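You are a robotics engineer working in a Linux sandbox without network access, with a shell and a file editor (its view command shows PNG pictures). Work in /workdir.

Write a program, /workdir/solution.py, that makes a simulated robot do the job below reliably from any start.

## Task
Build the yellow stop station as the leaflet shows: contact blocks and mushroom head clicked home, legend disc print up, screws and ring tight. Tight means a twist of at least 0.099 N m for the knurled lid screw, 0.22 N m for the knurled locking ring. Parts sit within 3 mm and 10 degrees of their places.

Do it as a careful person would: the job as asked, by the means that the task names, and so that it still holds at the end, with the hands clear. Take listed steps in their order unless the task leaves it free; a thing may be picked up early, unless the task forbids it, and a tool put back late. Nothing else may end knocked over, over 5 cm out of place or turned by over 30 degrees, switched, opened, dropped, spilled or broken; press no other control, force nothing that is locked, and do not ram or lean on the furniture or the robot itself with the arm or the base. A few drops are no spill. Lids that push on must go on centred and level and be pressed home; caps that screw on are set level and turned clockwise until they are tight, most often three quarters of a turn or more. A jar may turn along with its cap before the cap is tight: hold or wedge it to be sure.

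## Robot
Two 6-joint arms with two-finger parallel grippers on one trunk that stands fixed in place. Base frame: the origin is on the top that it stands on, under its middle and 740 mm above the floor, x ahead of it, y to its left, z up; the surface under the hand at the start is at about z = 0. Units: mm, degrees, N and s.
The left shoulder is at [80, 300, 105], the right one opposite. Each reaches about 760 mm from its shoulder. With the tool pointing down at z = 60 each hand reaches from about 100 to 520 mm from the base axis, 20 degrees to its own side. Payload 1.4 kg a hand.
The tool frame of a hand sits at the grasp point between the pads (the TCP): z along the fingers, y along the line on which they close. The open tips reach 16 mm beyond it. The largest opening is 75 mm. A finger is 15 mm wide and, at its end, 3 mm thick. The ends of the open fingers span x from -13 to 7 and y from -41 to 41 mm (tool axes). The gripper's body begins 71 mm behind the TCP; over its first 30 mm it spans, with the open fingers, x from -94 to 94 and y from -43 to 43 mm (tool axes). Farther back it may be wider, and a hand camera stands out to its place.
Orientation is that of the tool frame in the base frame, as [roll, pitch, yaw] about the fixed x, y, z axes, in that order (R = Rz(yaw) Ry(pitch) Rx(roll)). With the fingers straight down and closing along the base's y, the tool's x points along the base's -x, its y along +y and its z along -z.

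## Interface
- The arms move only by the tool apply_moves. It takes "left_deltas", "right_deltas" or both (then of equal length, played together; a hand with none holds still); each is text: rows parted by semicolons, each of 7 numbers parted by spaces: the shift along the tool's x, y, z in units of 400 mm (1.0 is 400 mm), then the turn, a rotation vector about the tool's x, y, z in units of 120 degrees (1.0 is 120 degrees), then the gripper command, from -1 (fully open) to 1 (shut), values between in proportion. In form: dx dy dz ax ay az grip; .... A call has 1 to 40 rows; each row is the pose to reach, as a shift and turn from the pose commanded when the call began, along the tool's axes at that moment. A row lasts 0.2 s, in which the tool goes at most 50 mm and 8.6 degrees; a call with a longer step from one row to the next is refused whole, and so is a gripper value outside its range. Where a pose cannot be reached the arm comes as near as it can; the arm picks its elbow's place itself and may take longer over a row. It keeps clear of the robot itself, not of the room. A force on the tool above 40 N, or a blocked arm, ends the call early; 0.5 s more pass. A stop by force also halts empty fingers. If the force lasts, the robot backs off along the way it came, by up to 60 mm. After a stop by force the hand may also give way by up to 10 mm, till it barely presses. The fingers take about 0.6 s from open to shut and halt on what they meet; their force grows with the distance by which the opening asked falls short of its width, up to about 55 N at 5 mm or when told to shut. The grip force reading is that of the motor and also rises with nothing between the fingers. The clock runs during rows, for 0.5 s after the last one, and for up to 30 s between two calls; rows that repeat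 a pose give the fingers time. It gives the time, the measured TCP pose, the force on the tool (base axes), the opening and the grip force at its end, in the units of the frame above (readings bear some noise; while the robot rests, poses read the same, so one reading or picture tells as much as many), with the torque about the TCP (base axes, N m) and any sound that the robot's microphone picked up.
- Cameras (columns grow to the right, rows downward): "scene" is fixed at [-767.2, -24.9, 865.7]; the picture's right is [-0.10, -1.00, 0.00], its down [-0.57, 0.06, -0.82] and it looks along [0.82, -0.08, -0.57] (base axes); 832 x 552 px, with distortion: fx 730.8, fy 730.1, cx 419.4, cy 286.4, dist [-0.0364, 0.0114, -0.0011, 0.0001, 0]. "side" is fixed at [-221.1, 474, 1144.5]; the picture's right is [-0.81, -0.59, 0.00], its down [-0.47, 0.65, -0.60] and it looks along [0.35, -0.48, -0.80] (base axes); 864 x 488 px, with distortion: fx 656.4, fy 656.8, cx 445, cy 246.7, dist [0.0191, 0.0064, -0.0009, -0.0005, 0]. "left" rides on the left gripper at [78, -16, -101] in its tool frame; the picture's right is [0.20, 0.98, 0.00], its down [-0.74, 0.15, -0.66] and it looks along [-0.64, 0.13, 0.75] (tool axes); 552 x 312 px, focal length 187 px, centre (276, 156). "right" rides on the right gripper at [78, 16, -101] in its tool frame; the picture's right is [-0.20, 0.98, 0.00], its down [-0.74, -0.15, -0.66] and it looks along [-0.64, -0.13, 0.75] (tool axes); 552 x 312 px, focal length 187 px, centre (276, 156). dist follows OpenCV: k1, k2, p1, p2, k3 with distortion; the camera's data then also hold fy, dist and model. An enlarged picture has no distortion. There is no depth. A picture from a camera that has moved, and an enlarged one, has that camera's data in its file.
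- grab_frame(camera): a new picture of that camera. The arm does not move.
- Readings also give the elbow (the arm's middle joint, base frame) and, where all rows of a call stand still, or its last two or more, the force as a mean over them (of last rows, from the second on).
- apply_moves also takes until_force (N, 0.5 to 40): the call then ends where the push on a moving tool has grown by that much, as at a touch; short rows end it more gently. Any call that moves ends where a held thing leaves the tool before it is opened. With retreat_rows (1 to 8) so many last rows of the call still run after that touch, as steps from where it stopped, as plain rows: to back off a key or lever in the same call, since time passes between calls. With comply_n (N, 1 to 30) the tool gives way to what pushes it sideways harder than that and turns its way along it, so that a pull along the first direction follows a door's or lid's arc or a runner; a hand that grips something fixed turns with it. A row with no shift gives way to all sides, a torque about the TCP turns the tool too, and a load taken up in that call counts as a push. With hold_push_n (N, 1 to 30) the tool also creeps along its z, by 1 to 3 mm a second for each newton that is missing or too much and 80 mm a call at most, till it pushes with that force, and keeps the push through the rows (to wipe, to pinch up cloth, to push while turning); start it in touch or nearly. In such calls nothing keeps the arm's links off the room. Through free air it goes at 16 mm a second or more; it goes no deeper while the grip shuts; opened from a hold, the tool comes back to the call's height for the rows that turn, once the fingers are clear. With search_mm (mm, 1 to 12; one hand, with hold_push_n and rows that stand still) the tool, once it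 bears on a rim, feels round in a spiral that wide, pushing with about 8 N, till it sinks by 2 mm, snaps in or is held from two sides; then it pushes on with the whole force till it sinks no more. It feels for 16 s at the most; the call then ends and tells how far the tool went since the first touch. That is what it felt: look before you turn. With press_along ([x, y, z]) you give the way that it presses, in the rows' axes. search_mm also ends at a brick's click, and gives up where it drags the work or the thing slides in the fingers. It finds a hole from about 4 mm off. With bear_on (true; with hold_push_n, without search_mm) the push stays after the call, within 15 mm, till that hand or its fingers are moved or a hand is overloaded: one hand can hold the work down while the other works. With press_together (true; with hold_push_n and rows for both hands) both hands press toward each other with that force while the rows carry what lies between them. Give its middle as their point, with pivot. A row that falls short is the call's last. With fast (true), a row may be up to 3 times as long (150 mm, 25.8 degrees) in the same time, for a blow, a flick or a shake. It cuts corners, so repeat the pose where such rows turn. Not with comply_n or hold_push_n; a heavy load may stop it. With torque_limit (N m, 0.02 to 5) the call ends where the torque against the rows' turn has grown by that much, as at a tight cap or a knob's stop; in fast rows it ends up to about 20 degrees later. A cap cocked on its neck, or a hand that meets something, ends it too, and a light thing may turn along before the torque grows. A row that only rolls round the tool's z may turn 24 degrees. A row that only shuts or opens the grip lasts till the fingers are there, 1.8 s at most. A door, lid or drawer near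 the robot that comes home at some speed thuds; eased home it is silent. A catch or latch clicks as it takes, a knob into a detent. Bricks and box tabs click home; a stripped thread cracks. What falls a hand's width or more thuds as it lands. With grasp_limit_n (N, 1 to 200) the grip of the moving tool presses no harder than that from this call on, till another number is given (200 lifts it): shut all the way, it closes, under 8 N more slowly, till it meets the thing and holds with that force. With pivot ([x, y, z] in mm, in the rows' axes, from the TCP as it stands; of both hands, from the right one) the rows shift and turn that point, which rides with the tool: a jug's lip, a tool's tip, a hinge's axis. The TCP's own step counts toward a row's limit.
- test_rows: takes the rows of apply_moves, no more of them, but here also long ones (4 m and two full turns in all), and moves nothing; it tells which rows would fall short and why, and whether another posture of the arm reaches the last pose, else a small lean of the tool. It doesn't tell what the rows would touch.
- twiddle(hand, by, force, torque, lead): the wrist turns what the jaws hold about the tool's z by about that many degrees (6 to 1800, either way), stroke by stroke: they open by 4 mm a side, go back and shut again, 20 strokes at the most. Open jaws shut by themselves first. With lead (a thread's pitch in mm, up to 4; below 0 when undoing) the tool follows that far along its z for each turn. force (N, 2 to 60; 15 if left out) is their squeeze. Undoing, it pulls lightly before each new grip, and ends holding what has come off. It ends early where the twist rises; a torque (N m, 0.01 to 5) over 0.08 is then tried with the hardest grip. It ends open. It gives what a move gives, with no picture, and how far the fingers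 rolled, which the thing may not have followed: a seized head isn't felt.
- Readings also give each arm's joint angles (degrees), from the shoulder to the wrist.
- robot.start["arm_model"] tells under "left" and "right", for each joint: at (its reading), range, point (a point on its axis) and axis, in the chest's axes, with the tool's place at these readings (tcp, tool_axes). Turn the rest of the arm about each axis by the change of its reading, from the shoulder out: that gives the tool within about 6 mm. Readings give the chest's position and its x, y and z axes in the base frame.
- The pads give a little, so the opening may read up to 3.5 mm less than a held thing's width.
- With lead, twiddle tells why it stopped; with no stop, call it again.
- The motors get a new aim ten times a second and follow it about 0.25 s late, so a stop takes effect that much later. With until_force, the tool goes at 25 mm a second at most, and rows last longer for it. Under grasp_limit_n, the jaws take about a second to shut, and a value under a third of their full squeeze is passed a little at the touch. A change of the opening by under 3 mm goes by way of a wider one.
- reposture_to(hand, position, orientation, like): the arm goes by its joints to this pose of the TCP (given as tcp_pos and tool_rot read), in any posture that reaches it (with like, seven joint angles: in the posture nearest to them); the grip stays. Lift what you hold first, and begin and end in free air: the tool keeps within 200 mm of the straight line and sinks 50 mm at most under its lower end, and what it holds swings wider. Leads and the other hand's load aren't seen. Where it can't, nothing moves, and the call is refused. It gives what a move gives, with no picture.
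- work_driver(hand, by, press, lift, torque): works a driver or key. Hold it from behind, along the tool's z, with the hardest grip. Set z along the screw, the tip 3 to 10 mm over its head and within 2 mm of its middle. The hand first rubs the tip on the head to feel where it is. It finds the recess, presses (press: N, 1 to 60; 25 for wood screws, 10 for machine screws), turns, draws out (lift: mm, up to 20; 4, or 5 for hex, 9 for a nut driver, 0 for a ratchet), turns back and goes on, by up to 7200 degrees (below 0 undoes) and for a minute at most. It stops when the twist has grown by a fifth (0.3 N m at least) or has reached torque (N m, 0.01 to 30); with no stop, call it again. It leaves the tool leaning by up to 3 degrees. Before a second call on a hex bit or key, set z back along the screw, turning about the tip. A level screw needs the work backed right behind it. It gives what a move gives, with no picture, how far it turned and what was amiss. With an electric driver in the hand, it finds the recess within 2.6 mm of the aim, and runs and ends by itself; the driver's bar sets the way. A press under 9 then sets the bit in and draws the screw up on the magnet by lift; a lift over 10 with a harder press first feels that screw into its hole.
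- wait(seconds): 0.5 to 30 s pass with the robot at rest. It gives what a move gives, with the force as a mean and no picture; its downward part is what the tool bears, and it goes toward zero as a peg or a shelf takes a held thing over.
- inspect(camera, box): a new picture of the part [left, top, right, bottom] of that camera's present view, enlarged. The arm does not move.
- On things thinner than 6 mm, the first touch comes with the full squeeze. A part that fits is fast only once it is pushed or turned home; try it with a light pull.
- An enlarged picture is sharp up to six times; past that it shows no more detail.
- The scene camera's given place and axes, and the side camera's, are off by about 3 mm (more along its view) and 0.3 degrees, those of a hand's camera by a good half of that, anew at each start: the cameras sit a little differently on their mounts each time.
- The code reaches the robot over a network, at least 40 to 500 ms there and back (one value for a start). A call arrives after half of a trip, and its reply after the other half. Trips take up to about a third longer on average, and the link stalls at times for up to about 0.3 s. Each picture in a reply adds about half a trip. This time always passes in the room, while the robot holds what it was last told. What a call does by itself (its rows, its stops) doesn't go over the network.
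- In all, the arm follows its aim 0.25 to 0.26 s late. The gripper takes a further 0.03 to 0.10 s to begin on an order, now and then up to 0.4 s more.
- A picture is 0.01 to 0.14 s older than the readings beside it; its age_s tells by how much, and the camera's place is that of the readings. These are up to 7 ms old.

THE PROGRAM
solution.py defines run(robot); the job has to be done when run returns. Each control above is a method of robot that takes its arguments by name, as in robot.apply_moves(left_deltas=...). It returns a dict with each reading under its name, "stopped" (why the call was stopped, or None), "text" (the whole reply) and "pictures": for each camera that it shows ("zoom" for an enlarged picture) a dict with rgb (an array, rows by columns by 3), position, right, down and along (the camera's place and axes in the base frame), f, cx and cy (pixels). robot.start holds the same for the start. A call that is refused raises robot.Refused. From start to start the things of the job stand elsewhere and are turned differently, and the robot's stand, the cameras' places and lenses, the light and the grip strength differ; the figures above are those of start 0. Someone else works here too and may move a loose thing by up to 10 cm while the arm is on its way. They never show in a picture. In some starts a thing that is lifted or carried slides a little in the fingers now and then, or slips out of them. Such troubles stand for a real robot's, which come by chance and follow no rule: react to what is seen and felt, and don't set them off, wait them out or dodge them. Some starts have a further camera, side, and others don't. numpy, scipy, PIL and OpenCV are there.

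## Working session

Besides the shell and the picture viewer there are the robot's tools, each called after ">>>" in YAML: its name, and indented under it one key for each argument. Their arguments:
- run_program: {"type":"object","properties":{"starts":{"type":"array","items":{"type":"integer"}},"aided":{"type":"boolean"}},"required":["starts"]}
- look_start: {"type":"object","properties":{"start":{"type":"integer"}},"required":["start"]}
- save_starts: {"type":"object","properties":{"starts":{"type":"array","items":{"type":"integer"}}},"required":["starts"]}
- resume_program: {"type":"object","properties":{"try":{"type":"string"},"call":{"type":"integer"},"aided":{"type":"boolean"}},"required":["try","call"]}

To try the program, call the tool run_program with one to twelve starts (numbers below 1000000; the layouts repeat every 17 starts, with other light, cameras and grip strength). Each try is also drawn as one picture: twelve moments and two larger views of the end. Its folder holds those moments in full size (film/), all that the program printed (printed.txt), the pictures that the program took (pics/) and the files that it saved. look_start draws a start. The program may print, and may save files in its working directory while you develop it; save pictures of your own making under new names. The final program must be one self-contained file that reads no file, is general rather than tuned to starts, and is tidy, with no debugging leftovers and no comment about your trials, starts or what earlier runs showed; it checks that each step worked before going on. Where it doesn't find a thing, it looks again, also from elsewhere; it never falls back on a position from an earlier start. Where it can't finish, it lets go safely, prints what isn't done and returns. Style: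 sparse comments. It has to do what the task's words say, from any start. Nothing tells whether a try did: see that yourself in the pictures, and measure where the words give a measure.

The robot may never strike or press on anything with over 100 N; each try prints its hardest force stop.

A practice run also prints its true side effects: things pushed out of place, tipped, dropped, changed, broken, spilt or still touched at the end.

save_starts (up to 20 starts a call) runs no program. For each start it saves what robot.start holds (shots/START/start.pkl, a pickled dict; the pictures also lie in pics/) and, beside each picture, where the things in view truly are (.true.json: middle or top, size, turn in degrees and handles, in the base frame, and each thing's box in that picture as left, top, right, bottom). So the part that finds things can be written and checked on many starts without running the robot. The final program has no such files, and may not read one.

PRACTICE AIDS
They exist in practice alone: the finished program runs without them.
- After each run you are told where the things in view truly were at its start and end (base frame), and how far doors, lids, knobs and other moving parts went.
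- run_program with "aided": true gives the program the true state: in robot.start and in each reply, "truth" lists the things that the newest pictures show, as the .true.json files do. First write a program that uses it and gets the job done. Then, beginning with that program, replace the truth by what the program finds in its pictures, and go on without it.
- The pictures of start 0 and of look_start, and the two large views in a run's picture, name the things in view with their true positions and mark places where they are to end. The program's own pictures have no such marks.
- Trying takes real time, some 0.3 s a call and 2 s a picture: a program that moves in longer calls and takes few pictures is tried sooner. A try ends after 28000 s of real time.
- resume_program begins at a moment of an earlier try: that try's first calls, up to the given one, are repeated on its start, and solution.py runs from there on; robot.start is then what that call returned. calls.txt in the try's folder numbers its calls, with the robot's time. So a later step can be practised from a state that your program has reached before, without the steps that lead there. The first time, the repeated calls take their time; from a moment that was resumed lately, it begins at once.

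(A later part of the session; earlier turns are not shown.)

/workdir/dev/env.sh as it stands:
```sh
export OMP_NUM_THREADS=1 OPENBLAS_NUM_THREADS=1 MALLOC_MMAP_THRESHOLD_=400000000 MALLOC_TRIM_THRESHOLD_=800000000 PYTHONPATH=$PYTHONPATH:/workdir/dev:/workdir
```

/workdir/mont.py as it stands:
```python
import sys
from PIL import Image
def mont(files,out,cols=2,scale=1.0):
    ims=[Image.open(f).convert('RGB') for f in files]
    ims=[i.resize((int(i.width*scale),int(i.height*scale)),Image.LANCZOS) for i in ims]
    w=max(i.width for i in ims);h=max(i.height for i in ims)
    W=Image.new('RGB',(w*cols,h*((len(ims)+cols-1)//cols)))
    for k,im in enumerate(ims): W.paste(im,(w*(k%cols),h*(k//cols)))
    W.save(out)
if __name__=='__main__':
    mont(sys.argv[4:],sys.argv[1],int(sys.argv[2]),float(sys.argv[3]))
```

>>> run_program:
  starts: [3014,3015,3016,3017,3018,3019,3020,3021,3022,3023]

```text
start 3014: the program ran to its end; ended at 1514 s after 916 calls; force stops 0; side effects: none; picture: runs/065_start3014/film.png
truly, at the start (base frame, mm): stop station base middle [369.0, -103.0, 24.0], turned 18.0 degrees; cable grommet middle [267.0, -332.0, 10.0], turned -17.0 degrees; cable grommet middle [50.0, -81.0, 10.0], turned 106.0 degrees; stop station lid middle [342.0, -461.0, 30.0], turned -66.0 degrees; legend disc middle [600.0, -345.0, 31.0], turned -70.0 degrees; contact block middle [249.0, -194.0, 22.0], turned -146.0 degrees; contact block middle [211.0, -81.0, 22.0], turned 135.0 degrees; contact block middle [372.0, -286.0, 22.0], turned -13.0 degrees; knurled lid screw middle [461.0, -515.0, 8.0], turned -41.0 degrees; knurled lid screw middle [460.0, -216.0, 8.0], turned 156.0 degrees; knurled locking ring middle [574.0,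 -495.0, 5.0], turned 13.0 degrees; mushroom head middle [223.0, 45.0, 11.0], turned -158.0 degrees; stop station leaflet middle [570.0, 11.0, 133.0], turned -42.0 degrees
truly, at the end (base frame, mm): stop station base middle [369.0, -104.0, 24.0], turned 18.0 degrees; cable grommet middle [403.0, -92.0, 32.0], turned 18.0 degrees; cable grommet middle [336.0, -114.0, 32.0], turned 18.0 degrees; stop station lid middle [370.0, -103.0, 73.0], turned 18.0 degrees; legend disc middle [370.0, -103.0, 78.0], turned -36.0 degrees; contact block middle [386.0, -98.0, 35.0], turned 18.0 degrees; contact block middle [369.0, -104.0, 35.0], turned 18.0 degrees; contact block middle [353.0, -109.0, 35.0], turned 18.0 degrees; knurled lid screw middle [351.0, -138.0, 67.0], turned 119.0 degrees; knurled lid screw middle [388.0, -69.0, 67.0], turned 107.0 degrees; knurled locking ring middle [370.0, -103.0, 84.0], turned 50.0 degrees; mushroom head middle [370.0, -103.0, 104.0], turned 176.0 degrees; screw holder middle [584.0, -302.0, 18.0], turned -70.0 degrees; stop station leaflet middle [570.0, 11.0, 133.0], turned -42.0 degrees
DROP red block
the red block slipped out of the fingers; trying again
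the red block has been moved; trying again
the red block has been moved; trying again
the red block has been moved; trying again
the red block has been moved; trying again
the red block has been moved; trying again
the red block has been moved; trying again
DROP lid
the lid slipped out of the fingers; trying again
DROP screw
the screw slipped out of the fingers; trying again

start 3015: the program ran to its end; ended at 1393 s after 845 calls; force stops 0; side effects: none; picture: runs/065_start3015/film.png
truly, at the start (base frame, mm): stop station base middle [282.0, -148.0, 24.0], turned -47.0 degrees; cable grommet middle [426.0, -131.0, 10.0], turned -138.0 degrees; cable grommet middle [73.0, 40.0, 10.0], turned -117.0 degrees; stop station lid middle [370.0, -382.0, 30.0], turned 141.0 degrees; legend disc middle [489.0, -288.0, 31.0], turned -54.0 degrees; contact block middle [140.0, -12.0, 22.0], turned 168.0 degrees; contact block middle [126.0, -217.0, 22.0], turned -128.0 degrees; contact block middle [168.0, -300.0, 22.0], turned -10.0 degrees; knurled lid screw middle [565.0, -245.0, 8.0], turned -116.0 degrees; knurled lid screw middle [655.0, -213.0, 8.0], turned 44.0 degrees; knurled locking ring middle [288.0, -296.0, 5.0], turned -63.0 degrees; mushroom head middle [104.0, -117.0, 11.0], turned -147.0 degrees; screw holder middle [462.0, -252.0, 18.0], turned -54.0 degrees; stop station leaflet middle [493.0, 14.0, 133.0], turned -46.0 degrees
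truly, at the end (base frame, mm): stop station base middle [282.0, -149.0, 24.0], turned -47.0 degrees; cable grommet middle [306.0, -175.0, 32.0], turned 133.0 degrees; cable grommet middle [258.0, -123.0, 32.0], turned -47.0 degrees; stop station lid middle [282.0, -148.0, 73.0], turned 133.0 degrees; legend disc middle [282.0, -148.0, 78.0], turned -10.0 degrees; contact block middle [293.0, -161.0, 35.0], turned -47.0 degrees; contact block middle [282.0, -149.0, 35.0], turned -47.0 degrees; contact block middle [270.0, -136.0, 35.0], turned 133.0 degrees; knurled lid screw middle [321.0, -151.0, 67.0], turned 120.0 degrees; knurled lid screw middle [243.0, -146.0, 67.0], turned 125.0 degrees; knurled locking ring middle [282.0, -148.0, 84.0], turned -29.0 degrees; mushroom head middle [281.0, -149.0, 104.0], turned 44.0 degrees; screw holder middle [462.0, -252.0, 18.0], turned -54.0 degrees; stop station leaflet middle [493.0, 14.0, 133.0], turned -46.0 degrees
the hand doesn't get to the green block; trying again
DROP green block
the green block slipped out of the fingers; trying again
DROP grommet
the grommet slipped out of the fingers; trying again
the screw is not where it should be; trying again
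DROP mushroom head
the mushroom head slipped out of the fingers; trying again
the mushroom head is not where it should be; trying again

start 3016: the program ran to its end; ended at 1207 s after 719 calls; force stops 0; side effects: none; picture: runs/065_start3016/film.png
truly, at the start (base frame, mm): stop station base middle [329.0, -306.0, 24.0], turned 177.0 degrees; cable grommet middle [365.0, -156.0, 10.0], turned -105.0 degrees; cable grommet middle [433.0, -88.0, 10.0], turned 9.0 degrees; stop station lid middle [403.0, -493.0, 30.0], turned -110.0 degrees; legend disc middle [606.0, -383.0, 31.0], turned -24.0 degrees; contact block middle [495.0, -258.0, 22.0], turned -38.0 degrees; contact block middle [294.0, -139.0, 22.0], turned -64.0 degrees; contact block middle [140.0, -3.0, 22.0], turned 143.0 degrees; knurled lid screw middle [561.0, -231.0, 8.0], turned 151.0 degrees; knurled lid screw middle [510.0, -154.0, 8.0], turned 109.0 degrees; knurled locking ring middle [535.0, -467.0, 5.0], turned -167.0 degrees; mushroom head middle [285.0, -59.0, 11.0], turned -49.0 degrees; screw holder middle [565.0, -365.0, 18.0], turned -24.0 degrees; stop station leaflet middle [582.0, -1.0, 133.0], turned -45.0 degrees
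truly, at the end (base frame, mm): stop station base middle [328.0, -307.0, 24.0], turned 177.0 degrees; cable grommet middle [364.0, -309.0, 32.0], turned 177.0 degrees; cable grommet middle [293.0, -305.0, 32.0], turned -3.0 degrees; stop station lid middle [328.0, -307.0, 73.0], turned 177.0 degrees; legend disc middle [328.0, -307.0, 78.0], turned -4.0 degrees; contact block middle [328.0, -307.0, 35.0], turned 177.0 degrees; contact block middle [345.0, -308.0, 35.0], turned -3.0 degrees; knurled lid screw middle [358.0, -281.0, 67.0], turned 87.0 degrees; knurled lid screw middle [299.0, -332.0, 67.0], turned 171.0 degrees; knurled locking ring middle [328.0, -307.0, 84.0], turned -166.0 degrees; mushroom head middle [328.0, -307.0, 104.0], turned -84.0 degrees; screw holder middle [565.0, -365.0, 18.0], turned -24.0 degrees
DROP lid
the lid slipped out of the fingers; trying again
DROP screw
the screw slipped out of the fingers; trying again
DROP ring
the ring slipped out of the fingers; trying again

start 3017: the program ran to its end; ended at 1342 s after 1102 calls; force stops 0; side effects: none; picture: runs/065_start3017/film.png
truly, at the start (base frame, mm): stop station base middle [282.0, 74.0, 24.0], turned -121.0 degrees; cable grommet middle [378.0, 215.0, 10.0], turned 171.0 degrees; cable grommet middle [398.0, 95.0, 10.0], turned 49.0 degrees; stop station lid middle [443.0, -248.0, 30.0], turned -46.0 degrees; legend disc middle [432.0, -126.0, 31.0], turned -93.0 degrees; contact block middle [186.0, 219.0, 22.0], turned -171.0 degrees; contact block middle [470.0, 376.0, 22.0], turned -21.0 degrees; contact block middle [312.0, 265.0, 22.0], turned -54.0 degrees; knurled lid screw middle [165.0, -100.0, 8.0], turned 100.0 degrees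; knurled lid screw middle [340.0, -133.0, 8.0], turned 110.0 degrees; knurled locking ring middle [326.0, -227.0, 5.0], turned -39.0 degrees; mushroom head middle [427.0, 251.0, 11.0], turned -13.0 degrees; screw holder middle [434.0, -81.0, 18.0], turned -93.0 degrees; stop station leaflet middle [584.0, 120.0, 133.0], turned -87.0 degrees
truly, at the end (base frame, mm): stop station base middle [282.0, 74.0, 24.0], turned -121.0 degrees; cable grommet middle [300.0, 105.0, 32.0], turned -121.0 degrees; cable grommet middle [264.0, 43.0, 32.0], turned -121.0 degrees; stop station lid middle [281.0, 74.0, 73.0], turned 59.0 degrees; legend disc middle [432.0, -121.0, 32.0], turned -94.0 degrees; contact block middle [290.0, 88.0, 35.0], turned -121.0 degrees; contact block middle [282.0, 74.0, 35.0], turned -121.0 degrees; contact block middle [273.0, 59.0, 35.0], turned -121.0 degrees; knurled lid screw middle [289.0, 101.0, 85.0], turned 73.0 degrees; knurled lid screw middle [290.0, 36.0, 67.0], turned 38.0 degrees; knurled locking ring middle [326.0, -227.0, 5.0], turned -39.0 degrees; mushroom head middle [427.0, 251.0, 11.0], turned -13.0 degrees; screw holder middle [434.0, -81.0, 18.0], turned -93.0 degrees; stop station leaflet middle [584.0, 120.0, 133.0], turned -87.0 degrees
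the grommet is not where it should be; trying again
DROP lid
the lid slipped out of the fingers; trying again
the lid doesn't go in; trying again
the lid doesn't go in; trying again
the lid doesn't go in; trying again
DROP screw
the screw slipped out of the fingers; trying again
the screw or the base is not to be seen; trying again
the screw or the base is not to be seen; trying again
the screw or the base is not to be seen; trying again
the screw or the base is not to be seen; giving up
Not done the screw or the base is not to be seen 7

start 3018: the program ran to its end; ended at 1677 s after 880 calls; force stops 0; side effects: none; picture: runs/065_start3018/film.png
truly, at the start (base frame, mm): stop station base middle [305.0, 83.0, 24.0], turned 73.0 degrees; cable grommet middle [451.0, 148.0, 10.0], turned 71.0 degrees; cable grommet middle [204.0, 317.0, 10.0], turned -145.0 degrees; stop station lid middle [321.0, -208.0, 30.0], turned -87.0 degrees; legend disc middle [453.0, -119.0, 31.0], turned -85.0 degrees; contact block middle [204.0, 253.0, 22.0], turned 163.0 degrees; contact block middle [288.0, 380.0, 22.0], turned 149.0 degrees; contact block middle [186.0, -1.0, 22.0], turned -28.0 degrees; knurled lid screw middle [440.0, 106.0, 8.0], turned -76.0 degrees; knurled lid screw middle [155.0, -189.0, 8.0], turned -28.0 degrees; knurled locking ring middle [343.0, -96.0, 5.0], turned 64.0 degrees; mushroom head middle [176.0, 378.0, 11.0], turned 47.0 degrees; screw holder middle [448.0, -74.0, 18.0], turned -85.0 degrees; stop station leaflet middle [610.0, 84.0, 133.0], turned -89.0 degrees
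truly, at the end (base frame, mm): stop station base middle [304.0, 84.0, 24.0], turned 73.0 degrees; cable grommet middle [315.0, 118.0, 32.0], turned 73.0 degrees; cable grommet middle [294.0, 50.0, 32.0], turned 73.0 degrees; stop station lid middle [304.0, 84.0, 73.0], turned -107.0 degrees; legend disc middle [304.0, 83.0, 78.0], turned -130.0 degrees; contact block middle [304.0, 84.0, 35.0], turned 73.0 degrees; contact block middle [309.0, 100.0, 35.0], turned -107.0 degrees; knurled lid screw middle [322.0, 49.0, 67.0], turned 39.0 degrees; knurled lid screw middle [287.0, 118.0, 67.0], turned 98.0 degrees; knurled locking ring middle [304.0, 84.0, 84.0], turned 113.0 degrees; mushroom head middle [304.0, 84.0, 104.0], turned -45.0 degrees; screw holder middle [448.0, -74.0, 18.0], turned -85.0 degrees
DROP grommet
the grommet slipped out of the fingers; trying again
the grommet has been moved; trying again
the hand doesn't get to the grommet; trying again
the hand doesn't get to the grommet; trying again
the grommet has been moved; trying again
DROP screw
the screw slipped out of the fingers; trying again
the screw doesn't go in; trying again
DROP legend disc
the legend disc slipped out of the fingers; trying again

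start 3019: the program ran to its end; ended at 1504 s after 979 calls; force stops 0; side effects: none; picture: runs/065_start3019/film.png
truly, at the start (base frame, mm): stop station base middle [400.0, -129.0, 24.0], turned 72.0 degrees; cable grommet middle [239.0, -86.0, 10.0], turned 14.0 degrees; cable grommet middle [305.0, -24.0, 10.0], turned -150.0 degrees; stop station lid middle [382.0, -464.0, 30.0], turned -145.0 degrees; legend disc middle [601.0, -388.0, 31.0], turned -60.0 degrees; contact block middle [210.0, -11.0, 22.0], turned -47.0 degrees; contact block middle [79.0, -131.0, 22.0], turned 149.0 degrees; contact block middle [323.0, -232.0, 22.0], turned 159.0 degrees; knurled lid screw middle [451.0, -273.0, 8.0], turned -18.0 degrees; knurled lid screw middle [580.0, -193.0, 8.0], turned 66.0 degrees; knurled locking ring middle [356.0, -341.0, 5.0], turned 23.0 degrees; mushroom head middle [273.0, -284.0, 11.0], turned 80.0 degrees; screw holder middle [578.0, -349.0, 18.0], turned -60.0 degrees; stop station leaflet middle [606.0, -17.0, 133.0], turned -45.0 degrees
truly, at the end (base frame, mm): stop station base middle [400.0, -129.0, 24.0], turned 72.0 degrees; cable grommet middle [411.0, -95.0, 32.0], turned 72.0 degrees; cable grommet middle [389.0, -163.0, 32.0], turned -108.0 degrees; stop station lid middle [400.0, -129.0, 73.0], turned -108.0 degrees; legend disc middle [399.0, -128.0, 79.0], turned -52.0 degrees; contact block middle [405.0, -113.0, 35.0], turned -107.0 degrees; contact block middle [400.0, -129.0, 35.0], turned 73.0 degrees; contact block middle [395.0, -145.0, 35.0], turned -107.0 degrees; knurled lid screw middle [417.0, -164.0, 67.0], turned 167.0 degrees; knurled lid screw middle [383.0, -94.0,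 67.0], turned 79.0 degrees; knurled locking ring middle [400.0, -189.0, 26.0], turned -18.0 degrees; mushroom head middle [273.0, -284.0, 11.0], turned 80.0 degrees; screw holder middle [581.0, -350.0, 18.0], turned -59.0 degrees
DROP lid
the lid slipped out of the fingers; trying again
DROP screw
the screw slipped out of the fingers; trying again
DROP ring
the ring slipped out of the fingers; trying again
the ring or the base is not to be seen; trying again
the ring or the base is not to be seen; trying again
the ring or the base is not to be seen; trying again
the ring or the base is not to be seen; giving up
Not done the ring or the base is not to be seen 9

start 3020: the program ran to its end; ended at 873 s after 549 calls; force stops 0; side effects: none; picture: runs/065_start3020/film.png
truly, at the start (base frame, mm): stop station base middle [403.0, -191.0, 24.0], turned 134.0 degrees; cable grommet middle [353.0, -16.0, 10.0], turned 43.0 degrees; cable grommet middle [334.0, -247.0, 10.0], turned 132.0 degrees; stop station lid middle [300.0, -324.0, 30.0], turned -174.0 degrees; legend disc middle [616.0, -300.0, 31.0], turned -44.0 degrees; contact block middle [204.0, -299.0, 22.0], turned -143.0 degrees; contact block middle [307.0, -106.0, 22.0], turned -49.0 degrees; contact block middle [236.0, -263.0, 22.0], turned -148.0 degrees; knurled lid screw middle [217.0, -199.0, 8.0], turned -45.0 degrees; knurled lid screw middle [538.0, -345.0, 8.0], turned 61.0 degrees; knurled locking ring middle [467.0, -300.0, 5.0], turned 164.0 degrees; mushroom head middle [188.0, 41.0, 11.0], turned 78.0 degrees; screw holder middle [584.0, -269.0, 18.0], turned -44.0 degrees; stop station leaflet middle [508.0, 30.0, 133.0], turned -43.0 degrees
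truly, at the end (base frame, mm): stop station base middle [402.0, -191.0, 24.0], turned 135.0 degrees; cable grommet middle [377.0, -166.0, 32.0], turned -46.0 degrees; cable grommet middle [427.0, -217.0, 32.0], turned 134.0 degrees; stop station lid middle [402.0, -191.0, 73.0], turned -45.0 degrees; legend disc middle [325.0, -307.0, 1.0], turned 159.0 degrees; contact block middle [414.0, -203.0, 35.0], turned 134.0 degrees; contact block middle [402.0, -191.0, 35.0], turned -45.0 degrees; contact block middle [390.0, -179.0, 35.0], turned 134.0 degrees; knurled lid screw middle [441.0, -192.0, 67.0], turned 60.0 degrees; knurled lid screw middle [363.0, -190.0, 67.0], turned 58.0 degrees; knurled locking ring middle [467.0, -300.0, 5.0], turned 164.0 degrees; mushroom head middle [188.0, 41.0, 11.0], turned 78.0 degrees; stop station leaflet middle [508.0, 30.0, 133.0], turned -43.0 degrees; screw holder middle [584.0, -269.0, 18.0], turned -44.0 degrees
DROP lid
the lid slipped out of the fingers; trying again
DROP screw
the screw slipped out of the fingers; trying again
DROP legend disc
the legend disc slipped out of the fingers; trying again
the print of the legend disc doesn't face up; trying again
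the print of the legend disc doesn't face up; trying again
the print of the legend disc doesn't face up; trying again
the print of the legend disc doesn't face up; giving up
Not done the print of the legend disc doesn't face up 8

start 3021: the program ran to its end; ended at 1130 s after 686 calls; force stops 0; side effects: none; picture: runs/065_start3021/film.png
truly, at the start (base frame, mm): stop station base middle [288.0, -193.0, 24.0], turned -47.0 degrees; cable grommet middle [217.0, -44.0, 10.0], turned -117.0 degrees; cable grommet middle [115.0, 60.0, 10.0], turned -80.0 degrees; stop station lid middle [279.0, -409.0, 30.0], turned 149.0 degrees; legend disc middle [507.0, -387.0, 31.0], turned -70.0 degrees; contact block middle [290.0, -45.0, 22.0], turned 75.0 degrees; contact block middle [303.0, -3.0, 22.0], turned 27.0 degrees; contact block middle [89.0, -73.0, 22.0], turned -69.0 degrees; knurled lid screw middle [204.0, -295.0, 8.0], turned 125.0 degrees; knurled lid screw middle [339.0, -539.0, 8.0], turned 152.0 degrees; knurled locking ring middle [401.0, -126.0, 5.0], turned 128.0 degrees; mushroom head middle [175.0, -73.0, 11.0], turned 60.0 degrees; screw holder middle [492.0, -345.0, 18.0], turned -70.0 degrees; stop station leaflet middle [490.0, 0.0, 133.0], turned -45.0 degrees
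truly, at the end (base frame, mm): stop station base middle [288.0, -194.0, 24.0], turned -48.0 degrees; cable grommet middle [312.0, -220.0, 32.0], turned 132.0 degrees; cable grommet middle [264.0, -168.0, 32.0], turned -48.0 degrees; stop station lid middle [288.0, -194.0, 73.0], turned 132.0 degrees; legend disc middle [507.0, -387.0, 31.0], turned -70.0 degrees; contact block middle [277.0, -181.0, 35.0], turned -48.0 degrees; contact block middle [288.0, -194.0, 35.0], turned -48.0 degrees; contact block middle [299.0, -207.0, 35.0], turned 132.0 degrees; knurled lid screw middle [327.0, -197.0, 67.0], turned 99.0 degrees; knurled lid screw middle [265.0, -175.0, 85.0], turned 134.0 degrees; knurled locking ring middle [401.0, -126.0, 5.0], turned 128.0 degrees; mushroom head middle [175.0, -73.0, 11.0], turned 60.0 degrees; screw holder middle [492.0, -345.0, 18.0], turned -70.0 degrees; stop station leaflet middle [490.0, 0.0, 133.0], turned -45.0 degrees
DROP red block
the red block slipped out of the fingers; trying again
DROP grommet
the grommet slipped out of the fingers; trying again
DROP screw
the screw slipped out of the fingers; trying again
the screw or the base is not to be seen; trying again
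the screw or the base is not to be seen; trying again
the screw or the base is not to be seen; trying again
the screw or the base is not to be seen; giving up
Not done the screw or the base is not to be seen 7

start 3022: the program ran to its end; ended at 1574 s after 826 calls; force stops 0; side effects: none; picture: runs/065_start3022/film.png
truly, at the start (base frame, mm): stop station base middle [361.0, -163.0, 24.0], turned -136.0 degrees; cable grommet middle [321.0, -269.0, 10.0], turned 150.0 degrees; cable grommet middle [214.0, -40.0, 10.0], turned 160.0 degrees; stop station lid middle [224.0, -397.0, 30.0], turned -14.0 degrees; legend disc middle [602.0, -250.0, 31.0], turned -23.0 degrees; contact block middle [212.0, -157.0, 22.0], turned 71.0 degrees; contact block middle [281.0, -236.0, 22.0], turned -122.0 degrees; contact block middle [408.0, -262.0, 22.0], turned -121.0 degrees; knurled lid screw middle [690.0, -281.0, 8.0], turned -57.0 degrees; knurled lid screw middle [290.0, -316.0, 8.0], turned -96.0 degrees; knurled locking ring middle [509.0, -452.0, 5.0], turned -37.0 degrees; mushroom head middle [294.0, 15.0, 11.0], turned 88.0 degrees; screw holder middle [561.0, -233.0, 18.0], turned -23.0 degrees; stop station leaflet middle [533.0, 42.0, 133.0], turned -46.0 degrees
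truly, at the end (base frame, mm): stop station base middle [361.0, -163.0, 24.0], turned -136.0 degrees; cable grommet middle [386.0, -139.0, 32.0], turned -137.0 degrees; cable grommet middle [335.0, -188.0, 32.0], turned -137.0 degrees; stop station lid middle [361.0, -163.0, 73.0], turned 43.0 degrees; legend disc middle [361.0, -164.0, 79.0], turned 28.0 degrees; contact block middle [373.0, -152.0, 35.0], turned -136.0 degrees; contact block middle [361.0, -163.0, 35.0], turned -137.0 degrees; contact block middle [348.0, -175.0, 35.0], turned -136.0 degrees; knurled lid screw middle [362.0, -125.0, 67.0], turned 106.0 degrees; knurled lid screw middle [359.0, -202.0, 67.0], turned 65.0 degrees; knurled locking ring middle [320.0, -355.0, 16.0], turned -23.0 degrees; mushroom head middle [294.0, 15.0, 11.0], turned 88.0 degrees; stop station leaflet middle [533.0, 42.0, 133.0], turned -46.0 degrees; screw holder middle [562.0, -234.0, 18.0], turned -22.0 degrees
DROP red block
the red block slipped out of the fingers; trying again
the hand doesn't get to the red block; trying again
the hand doesn't get to the red block; trying again
DROP lid
the lid slipped out of the fingers; trying again
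DROP ring
the ring slipped out of the fingers; trying again
the ring has been moved; trying again
the ring has been moved; trying again
the hand doesn't get to the ring; trying again
the hand doesn't get to the ring; trying again
the ring has been moved; trying again
the ring has been moved; trying again
the ring is not where it should be; trying again
the ring has been moved; trying again
the ring is not where it should be; trying again
the ring has been moved; trying again
the ring has been moved; giving up
Not done the ring has been moved 9

start 3023: the program ran to its end; ended at 1535 s after 814 calls; force stops 0; side effects: none; picture: runs/065_start3023/film.png
truly, at the start (base frame, mm): stop station base middle [259.0, -305.0, 24.0], turned -130.0 degrees; cable grommet middle [270.0, -12.0, 10.0], turned -55.0 degrees; cable grommet middle [345.0, -13.0, 10.0], turned 134.0 degrees; stop station lid middle [381.0, -372.0, 30.0], turned -132.0 degrees; legend disc middle [524.0, -259.0, 31.0], turned -32.0 degrees; contact block middle [368.0, -108.0, 22.0], turned -14.0 degrees; contact block middle [370.0, -268.0, 22.0], turned 35.0 degrees; contact block middle [229.0, -155.0, 22.0], turned 169.0 degrees; knurled lid screw middle [604.0, -446.0, 8.0], turned -56.0 degrees; knurled lid screw middle [318.0, -183.0, 8.0], turned -49.0 degrees; knurled locking ring middle [488.0, -480.0, 5.0], turned -169.0 degrees; mushroom head middle [68.0, 92.0, 11.0], turned 28.0 degrees; screw holder middle [486.0, -235.0, 18.0], turned -32.0 degrees; stop station leaflet middle [603.0, -10.0, 133.0], turned -45.0 degrees
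truly, at the end (base frame, mm): stop station base middle [259.0, -306.0, 24.0], turned -130.0 degrees; cable grommet middle [236.0, -333.0, 32.0], turned -130.0 degrees; cable grommet middle [281.0, -279.0, 32.0], turned -130.0 degrees; stop station lid middle [259.0, -306.0, 73.0], turned -130.0 degrees; legend disc middle [259.0, -306.0, 78.0], turned -3.0 degrees; contact block middle [248.0, -319.0, 35.0], turned 51.0 degrees; contact block middle [259.0, -306.0, 35.0], turned 51.0 degrees; contact block middle [269.0, -293.0, 35.0], turned -129.0 degrees; knurled lid screw middle [261.0, -345.0, 67.0], turned 51.0 degrees; knurled lid screw middle [256.0, -267.0, 67.0], turned -161.0 degrees; knurled locking ring middle [259.0, -306.0, 84.0], turned -162.0 degrees; mushroom head middle [259.0, -306.0, 104.0], turned -72.0 degrees; screw holder middle [487.0, -235.0, 18.0], turned -32.0 degrees
DROP red block
the red block slipped out of the fingers; trying again
DROP grommet
the grommet slipped out of the fingers; trying again
DROP screw
the screw slipped out of the fingers; trying again
```

```bash
cd /workdir && . dev/env.sh; cp old/final_cand_065.py solution.py; grep -h "  print" runs/06[45]_*/log.txt | tr '\n' ' '; grep -n "print\|DROP" runs/065_start3020/log.txt; cat dev/sheet.py; for s in 3017 3019 3020 3021 3022; do grep "DROP" runs/065_start$s/log.txt | tail -1;  grep "TROUBLE" runs/065_start$s/log.txt | tail -5 | cut -c1-100; ls runs/065_start$s/ck* | tr '\n' ' '; echo; done
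```

```text
  print 0.059   print 0.051   print 0.057   print 0.062   print 0.059   print 0.034   print 0.050   print 0.070   print 0.052   print 0.060   print 0.055   print 0.068   print 0.050   print 0.069   print 0.064   print 0.045   print 0.057   print 0.057   print 0.058   print 0.041   print 0.000   print 0.000   print 0.000   print 0.000   print 0.000   print 0.000   print 0.000   print 0.000   print 0.063   print 0.072 219:DROP lid [ 293.32 -329.69   94.61] 1 17
316:DROP screw [ 337.67 -294.65   59.95] 11 13
380:  print 0.041
381:DROP legend disc [ 417.6  -204.19  127.84] 11 13
395:  print 0.000
396:  print 0.000
397:TROUBLE the print of the legend disc doesn't face up t=849
399:  print 0.000
400:  print 0.000
401:TROUBLE the print of the legend disc doesn't face up t=852
403:  print 0.000
404:  print 0.000
405:TROUBLE the print of the legend disc doesn't face up t=852
407:  print 0.000
408:  print 0.000
409:TROUBLE the print of the legend disc doesn't face up t=852
import sys,glob,os,json
from PIL import Image,ImageDraw
d=sorted(glob.glob('/workdir/runs/*start'+sys.argv[1]))[-1]; t0,t1,n=float(sys.argv[2]),float(sys.argv[3]),int(sys.argv[4]); cols=int(sys.argv[5]) if len(sys.argv)>5 else 4
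T={int(l.split()[0]):float(l.split()[1]) for l in open(d+'/calls.txt')}
F=[(f,int(os.path.basename(f)[:3])) for f in sorted(glob.glob(d+'/pics/*zoom.png'))]
F=[(f,k) for f,k in F if t0<=T.get(k,0)<=t1 and (len(sys.argv)>6 or Image.open(f).width==552)]
F=[F[round(i*(len(F)-1)/max(n-1,1))] for i in range(n)] if len(F)>n else F
w=1656//cols;h=w*312//552
W=Image.new('RGB',(w*cols,h*((len(F)+cols-1)//cols)))
for i,(f,k) in enumerate(F):
    im=Image.open(f).convert('RGB').resize((w,h),Image.LANCZOS);ImageDraw.Draw(im).text((3,3),'%d t=%.0f'%(k,T[k]),fill=(255,0,0));W.paste(im,(w*(i%cols),h*(i//cols)))
W.save(os.environ.get('OUT','/tmp/m.png'))
DROP screw [263.94 113.83 135.95] 27 29
TROUBLE the screw slipped out of the fingers t=743
TROUBLE the screw or the base is not to be seen t=1137
TROUBLE the screw or the base is not to be seen t=1200
TROUBLE the screw or the base is not to be seen t=1263
TROUBLE the screw or the base is not to be seen t=1325
runs/065_start3017/ck_103.pkl runs/065_start3017/ck_131.pkl runs/065_start3017/ck_161.pkl runs/065_start3017/ck_188.pkl runs/065_start3017/ck_227.pkl runs/065_start3017/ck_534.pkl runs/065_start3017/ck_77.pkl runs/065_start3017/ck_818.pkl 
DROP ring [ 394.68 -209.94  117.55] 9 15
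TROUBLE the ring slipped out of the fingers t=996
TROUBLE the ring or the base is not to be seen t=1114
TROUBLE the ring or the base is not to be seen t=1240
TROUBLE the ring or the base is not to be seen t=1363
TROUBLE the ring or the base is not to be seen t=1488
runs/065_start3019/ck_111.pkl runs/065_start3019/ck_141.pkl runs/065_start3019/ck_171.pkl runs/065_start3019/ck_197.pkl runs/065_start3019/ck_243.pkl runs/065_start3019/ck_377.pkl runs/065_start3019/ck_493.pkl runs/065_start3019/ck_50.pkl runs/065_start3019/ck_543.pkl runs/065_start3019/ck_80.pkl 
DROP legend disc [ 417.6  -204.19  127.84] 11 13
TROUBLE the legend disc slipped out of the fingers t=816
TROUBLE the print of the legend disc doesn't face up t=849
TROUBLE the print of the legend disc doesn't face up t=852
TROUBLE the print of the legend disc doesn't face up t=852
TROUBLE the print of the legend disc doesn't face up t=852
runs/065_start3020/ck_100.pkl runs/065_start3020/ck_127.pkl runs/065_start3020/ck_174.pkl runs/065_start3020/ck_201.pkl runs/065_start3020/ck_229.pkl runs/065_start3020/ck_274.pkl runs/065_start3020/ck_384.pkl runs/065_start3020/ck_487.pkl runs/065_start3020/ck_75.pkl 
DROP screw [ 250.38 -187.82  139.63] 28 34
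TROUBLE the screw slipped out of the fingers t=785
TROUBLE the screw or the base is not to be seen t=870
TROUBLE the screw or the base is not to be seen t=953
TROUBLE the screw or the base is not to be seen t=1038
TROUBLE the screw or the base is not to be seen t=1118
runs/065_start3021/ck_145.pkl runs/065_start3021/ck_175.pkl runs/065_start3021/ck_210.pkl runs/065_start3021/ck_262.pkl runs/065_start3021/ck_302.pkl runs/065_start3021/ck_330.pkl runs/065_start3021/ck_445.pkl runs/065_start3021/ck_90.pkl 
DROP ring [ 394.83 -252.64  145.09] 15 20
TROUBLE the ring is not where it should be t=1456
TROUBLE the ring has been moved t=1494
TROUBLE the ring is not where it should be t=1511
TROUBLE the ring has been moved t=1548
TROUBLE the ring has been moved t=1562
runs/065_start3022/ck_113.pkl runs/065_start3022/ck_244.pkl runs/065_start3022/ck_269.pkl runs/065_start3022/ck_294.pkl runs/065_start3022/ck_343.pkl runs/065_start3022/ck_443.pkl runs/065_start3022/ck_557.pkl runs/065_start3022/ck_58.pkl runs/065_start3022/ck_609.pkl runs/065_start3022/ck_88.pkl 
```

```bash
cd /workdir && sed -n '/DROP ring/,$p' runs/065_start3022/log.txt | grep -v "merit 0.00" | cut -c1-200 | head -120
```

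```text
DROP ring [ 394.83 -252.64  145.09] 15 20
  SOUND right 1183.4 ['heard: thud']
TROUBLE the ring slipped out of the fingers t=1185
    rec right ring [ 444. -234.   10.] merit 0.81 [ 427.3  -237.25   15.55] up [-1. -0.  0.] 
  fit235 right ring ok s=0.75 z=0.1 len=41 [-0.   -0.01 -0.12 -0.01 -0.02  0.  ]  
  plan ring [ 427.2  -237.31   15.65] right total 22.3 via table lean 10 w 10 4.0 None tilt 0.00 up [-0.97 -0.26  0.  ] 
    rec right ring [ 431.65 -234.96   15.65] merit 0.79 [ 435.26 -233.28   17.02] up [-1.   -0.01  0.05] ASKEW
  fit236 right ring ok s=0.87 z=0.0 len=36 [-0.33  0.18 -0.    0.06 -0.05  0.  ]  
TROUBLE the ring has been moved t=1200
  plan ring [ 435.33 -233.46   16.7 ] right total 22.3 via table lean 9 w 31.3 4.0 None tilt 0.01 up [ 0.51 -0.86  0.05] askew
    rec right ring [ 430.81 -235.65   16.96] merit 0.87 [ 427.47 -236.59   15.62] up [-1. -0.  0.] 
  fit237 right ring ok s=0.85 z=0.2 len=41 [ 0.02  0.02 -0.07 -0.05 -0.05  0.  ]  
TROUBLE the ring has been moved t=1215
  plan ring [ 427.43 -236.6    15.65] right total 22.5 via table lean 15 w 10 4.0 None tilt 0.00 up [-0.97 -0.26  0.  ] 
  fit238 right ring ok LOOSE s=0.41 z=2.2 len=98 [ -0.89   0.83 -10.32   0.62   0.29   0.01]  
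  fit239 right ring ok s=0.46 z=1.1 len=75 [ 0.14 -0.54 -0.93  0.05 -0.03  0.01]  
  fit240 right ring ok s=0.47 z=1.1 len=75 [-0.02 -0.87 -0.32 -0.09 -0.01  0.04]  
  fit241 right ring ok s=0.46 z=0.5 len=82 [-0.08 -0.28 -0.1   0.06 -0.    0.01]  
  at grasp [9.18 1.99 8.54]
  at grasp [8.65 2.92 8.31]
  at grasp [8.94 3.39 8.02]
TROUBLE the hand doesn't get to the ring t=1255
  plan ring [ 419.04 -241.38   15.68] right total 22.2 via table lean 7 w 10 4.0 None tilt 0.00 up [-0.97 -0.26  0.  ] 
  fit242 right ring ok s=0.51 z=2.4 len=80 [ 0.02 -0.37 -2.31  0.61  0.14  0.01]  
  fit243 right ring ok LOOSE s=0.50 z=0.6 len=81 [ 0.5  -1.5   0.57  1.27  0.57 -0.  ]  
  fit244 right ring ok s=0.44 z=0.4 len=99 [-0.26  0.04 -0.12  0.02 -0.01  0.  ]  
  at grasp [6.03 2.58 7.68]
  at grasp [6.03 2.77 7.76]
  at grasp [8.95 3.72 6.68]
TROUBLE the hand doesn't get to the ring t=1288
    rec scene ring [ 441. -237.   10.] merit 0.84 [ 426.65 -238.8    15.71] up [-1. -0.  0.] 
  fit245 scene ring ok LOOSE s=0.80 z=2.2 len=38 [-0.05  0.15  9.78  1.12  0.24  0.  ]  
  plan ring [ 426.59 -238.77   15.71] right total 22.7 via table lean 5 w 10 4.0 None tilt -0.00 up [-0.97 -0.26  0.  ] 
  fit246 right ring ok s=0.93 z=2.1 len=35 [-1.02  1.36 -0.98 -0.06  0.01  0.05]  
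  fit247 right ring ok s=0.91 z=1.8 len=35 [ 0.57 -1.03  0.38  0.26  0.05  0.  ]  
  fit248 right ring ok s=0.92 z=1.2 len=35 [ 0.32 -0.9  -0.23  0.15  0.05 -0.01]  
  at grasp [-0.56 -0.59 -2.56]
  at grasp [-0.95 -0.27 -1.88]
  at grasp [ 0.15 -0.42 -0.66]
  shut 9.0 10 56.6
  fit249 right ring(held) ok s=0.49 z=1.2 len=37 [ 0.69 -0.44 -0.15 -0.43 -0.28 -0.  ]  
  target table [ 325.91 -351.38   15.65] up [-1.  0.  0.] 17.5 rest 17.5
  fit250 right ring(held) ok LOOSE s=0.62 z=0.9 len=37 [ 1.34 -0.09 -0.03  0.06 -1.08  0.  ]  
    rec right ring [ 324.3  -355.98   15.65] merit 0.61 [ 325.58 -348.89   19.67] up [-0.99 -0.13 -0.1 ] ASKEW
  fit251 right ring ok s=0.85 z=0.6 len=35 [-0.27  0.67  0.37  1.    0.17  0.  ]  
  plan ring [ 326.62 -351.69   15.66] right total 13.0 via table lean -44 w 31.3 0 None tilt 0.00 up [-0.97 -0.26  0.  ] 
    rec right ring [ 324.62 -356.3    15.66] merit 0.81 [ 321.04 -359.65   15.69] up [-1. -0.  0.] 
  fit252 right ring ok s=0.75 z=0.1 len=36 [-0.02 -0.02  0.    0.11  0.01  0.  ]  
TROUBLE the ring has been moved t=1367
  plan ring [ 321.06 -359.65   15.65] right total 22.2 via table lean -12 w 31.3 4.0 None tilt 0.00 up [-0.97 -0.26  0.  ] 
    rec right ring [ 323.03 -355.03   15.65] merit 0.82 [ 322.62 -359.96   16.06] up [-1.  0.  0.] 
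  fit253 right ring ok s=0.74 z=1.4 len=36 [ 0.18 -1.44  0.34 -0.01 -0.   -0.04]  
  fit254 right ring ok s=0.71 z=0.8 len=37 [ 0.02 -0.42 -0.23  0.01  0.07  0.01]  
  at grasp [1.11 0.12 0.71]
  shut 30.5 31.3 57.2
  fit255 right ring(held) ok s=0.79 z=0.8 len=46 [ 0.08 -0.09 -0.42 -0.03  0.52 -0.  ]  
  target table [ 325.91 -351.38   15.65] up [-1.  0.  0.] 17.4 rest 17.0
  fit256 right ring(held) ok s=0.74 z=0.2 len=46 [-0.01 -0.02 -0.    0.03  0.01 -0.  ]  
    rec right ring [ 325.32 -356.28   15.65] merit 0.84 [ 321.71 -350.29   15.44] up [-1.    0.    0.01] 
  fit257 right ring ok LOOSE s=0.78 z=1.3 len=36 [ 1.77 -5.44  0.92 -0.12 -0.51 -0.07]  
  plan ring [ 323.15 -350.35   15.65] right total 12.6 via table lean -44 w 31.3 0 None tilt -0.00 up [-0.97 -0.26  0.  ] 
    rec right ring [ 321.23 -355.     15.65] merit 0.81 [ 317.4  -359.33   15.61] up [-1.  0.  0.] 
  fit258 right ring ok s=0.73 z=0.2 len=36 [ 0.01 -0.02 -0.08  0.03 -0.05  0.  ]  
TROUBLE the ring has been moved t=1438
  plan ring [ 317.39 -359.39   15.65] right total 22.6 via table lean 16 w 10 4.0 None tilt 0.00 up [-0.97 -0.26  0.  ] 
    rec right ring [ 319.35 -354.76   15.65] merit 0.59 [ 318.52 -359.76   15.96] up [-1.   -0.01 -0.05] ASKEW
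  fit259 right ring BAD LOOSE s=0.38 z=1.9 len=98 [-0.   -0.7  -9.11 -0.47  0.04 -0.02]  
TROUBLE the ring is not where it should be t=1456
    rec right ring [ 330. -360.   10.] merit 0.60 [ 319.88 -360.59   14.63] up [-1.   -0.01 -0.05] ASKEW
    rec right base [ 342. -192.   68.] merit 0.77 [ 358.92 -165.62   -0.61] up [-0. -0.  1.] 
    rec right ring [ 318. -363.   10.] merit 0.82 [ 321.54 -350.78   15.52] up [-1.   -0.    0.01] 
  fit260 right ring ok s=0.75 z=0.2 len=39 [ 0.02  0.04 -0.2  -0.02 -0.05 -0.  ]  
  plan ring [ 321.66 -350.59   15.65] right total 12.0 via table lean -44 w 31.3 0 None tilt -0.00 up [-1. -0.  0.] 
    rec right ring [ 319.71 -355.22   15.65] merit 0.82 [ 317.06 -358.93   15.66] up [-1.  0.  0.] 
  fit261 right ring ok s=0.75 z=0.1 len=36 [ 0.   -0.01 -0.03  0.07 -0.02 -0.  ]  
TROUBLE the ring has been moved t=1494
  plan ring [ 317.07 -358.95   15.65] right total 22.1 via table lean 15 w 10 4.0 None tilt 0.00 up [-1.  0.  0.] 
  fit262 right ring BAD LOOSE s=0.38 z=2.0 len=99 [-1.07  0.49 -9.14 -0.02  0.14 -0.01]  
TROUBLE the ring is not where it should be t=1511
    rec right base [ 342. -192.   68.] merit 0.79 [ 358.77 -165.12   -0.59] up [-0.  0.  1.] 
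    rec right ring [ 318. -363.   10.] merit 0.83 [ 321.8  -351.14   15.57] up [-1.   -0.    0.01] 
  fit263 right ring ok s=0.76 z=0.3 len=39 [ 0.03  0.03 -0.14 -0.05 -0.07 -0.01]  
  plan ring [ 321.91 -350.97   15.65] right total 15.8 via table lean -44 w 31.3 0 None tilt -0.00 up [-1. -0.  0.] 
    rec right ring [ 319.96 -355.61   15.65] merit 0.80 [ 317.07 -359.24   15.53] up [-1.  0.  0.] 
  fit264 right ring ok s=0.75 z=0.2 len=36 [ 0.02 -0.01 -0.08  0.07 -0.04 -0.  ]  
TROUBLE the ring has been moved t=1548
  plan ring [ 317.05 -359.29   15.65] right total 22.0 via table lean -12 w 31.3 4.0 None tilt -0.00 up [-1.  0.  0.] 
    rec right ring [ 318.99 -354.65   15.65] merit 0.80 [ 322.14 -349.43   15.41] up [-1.   -0.    0.01] 
  fit265 right ring ok s=0.71 z=0.4 len=36 [ 0.12  0.03 -0.17 -0.19 -0.07 -0.  ]  
TROUBLE the ring has been moved t=1562
END 9 t=1574 cpu 174 rss 267
```

```bash
cd /workdir && . dev/env.sh && OUT=/tmp/a.png python3 dev/sheet.py 3021 780 870 8 && OUT=/tmp/b.png python3 dev/sheet.py 3017 740 900 8 && OUT=/tmp/c.png python3 dev/sheet.py 3019 990 1114 8 && python3 mont.py /tmp/m.png 1 1 /tmp/a.png /tmp/b.png /tmp/c.png; sed -n '/DROP screw/,$p' runs/065_start3021/log.txt | cut -c1-150 | head -24;  sed -n '/DROP ring/,$p' runs/065_start3019/log.txt | cut -c1-150 | head -30
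```

```text
DROP screw [ 250.38 -187.82  139.63] 28 34
TROUBLE the screw slipped out of the fingers t=785
    rec right mushroom head [159. -84.  17.] merit 0.00
    rec right screw [ 297. -195.    8.] merit 0.00
    rec right ring [18. 99. 10.] merit 0.00
    rec right ring [159. -93.  10.] merit 0.00
    rec right ring [156. -48.  10.] merit 0.00
    rec right mushroom head [174. -81.  17.] merit 0.93 [174.82 -71.99  -0.63] up [-0.01 -0.01  1.  ] 
  fit173 right mushroom head ok LOOSE s=0.90 z=1.3 len=153 [ 0.24  3.09 -0.89 -0.12  0.63 -0.08]  
    rec right screw [ 252. -141.    8.] merit 0.00
    rec right ring [ 222. -186.   10.] merit 0.00
    rec right ring [24. 81. 10.] merit 0.00
    rec right ring [168. -33.  10.] merit 0.00
    rec scene mushroom head [171. -75.  17.] merit 0.95 [174.51 -74.57  -0.03] up [ 0. -0.  1.] 
  fit174 scene mushroom head ok s=0.92 z=0.8 len=116 [-0.92 -2.46 -0.1  -0.01 -0.01 -0.  ]  
    rec right ring [294.  93.  10.] merit 0.00
    rec right ring [ 207. -660.   10.] merit 0.00
    rec right ring [ 171. -627.   10.] merit 0.00
    rec right ring [ 282. -750.   10.] merit 0.00
TROUBLE the screw or the base is not to be seen t=870
    rec right ring [ 207. -660.   10.] merit 0.00
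    rec right ring [ 171. -627.   10.] merit 0.00
    rec right ring [ 282. -750.   10.] merit 0.00
    rec right mushroom head [162. -84.  17.] merit 0.00
DROP ring [ 394.68 -209.94  117.55] 9 15
  SOUND right 994.6 ['heard: thud']
TROUBLE the ring slipped out of the fingers t=996
    rec right base [ 402. -165.   68.] merit 0.84 [ 400.01 -129.57   -0.18] up [-0.01  0.01  1.  ] 
    rec right ring [375. -57.  10.] merit 0.00
    rec right ring [ 360. -174.   10.] merit 0.00
    rec right ring [ 357. -111.   10.] merit 0.00
    rec scene base [ 396. -120.   68.] merit 0.89 [ 400.54 -128.38    0.74] up [0.01 0.01 1.  ] 
  fit223 scene base ok s=0.83 z=0.9 len=660 [ 1.11  0.95  0.38  0.11 -0.07 -0.06]  
    rec scene ring [459. -96.  10.] merit 0.00
    rec scene ring [ 348. -171.   10.] merit 0.00
    rec scene ring [378. -66.  10.] merit 0.56 [361.16 -87.6   27.13] up [-0.96  0.02  0.29] ASKEW
    rec side ring [ 345. -168.   10.] merit 0.00
    rec side ring [378. -69.  10.] merit 0.00
    rec side ring [ 630. -432.   10.] merit 0.00
    rec scene ring [ 348. -171.   10.] merit 0.00
    rec scene ring [459. -96.  10.] merit 0.00
    rec scene ring [375. -69.  10.] merit 0.57 [360.28 -90.31  27.1 ] up [-0.96  0.02  0.29] ASKEW
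    rec side ring [ 345. -168.   10.] merit 0.00
    rec side ring [378. -69.  10.] merit 0.00
    rec side ring [ 630. -432.   10.] merit 0.00
    rec right ring [ 360. -177.   10.] merit 0.00
    rec right ring [ 423. -198.   10.] merit 0.00
    rec right ring [ 267. -309.   10.] merit 0.00
    rec right ring [378. -66.  10.] merit 0.59 [352.59 -99.89  26.74] up [-0.88  0.02  0.47] ASKEW
    rec right ring [ 429. -192.   10.] merit 0.00
    rec right ring [ 345. -168.   10.] merit 0.00
    rec right ring [ 426. -195.   10.] merit 0.00
    rec right ring [ 483. -165.   10.] merit 0.00
    rec right ring [ 291. -285.   10.] merit 0.00
```

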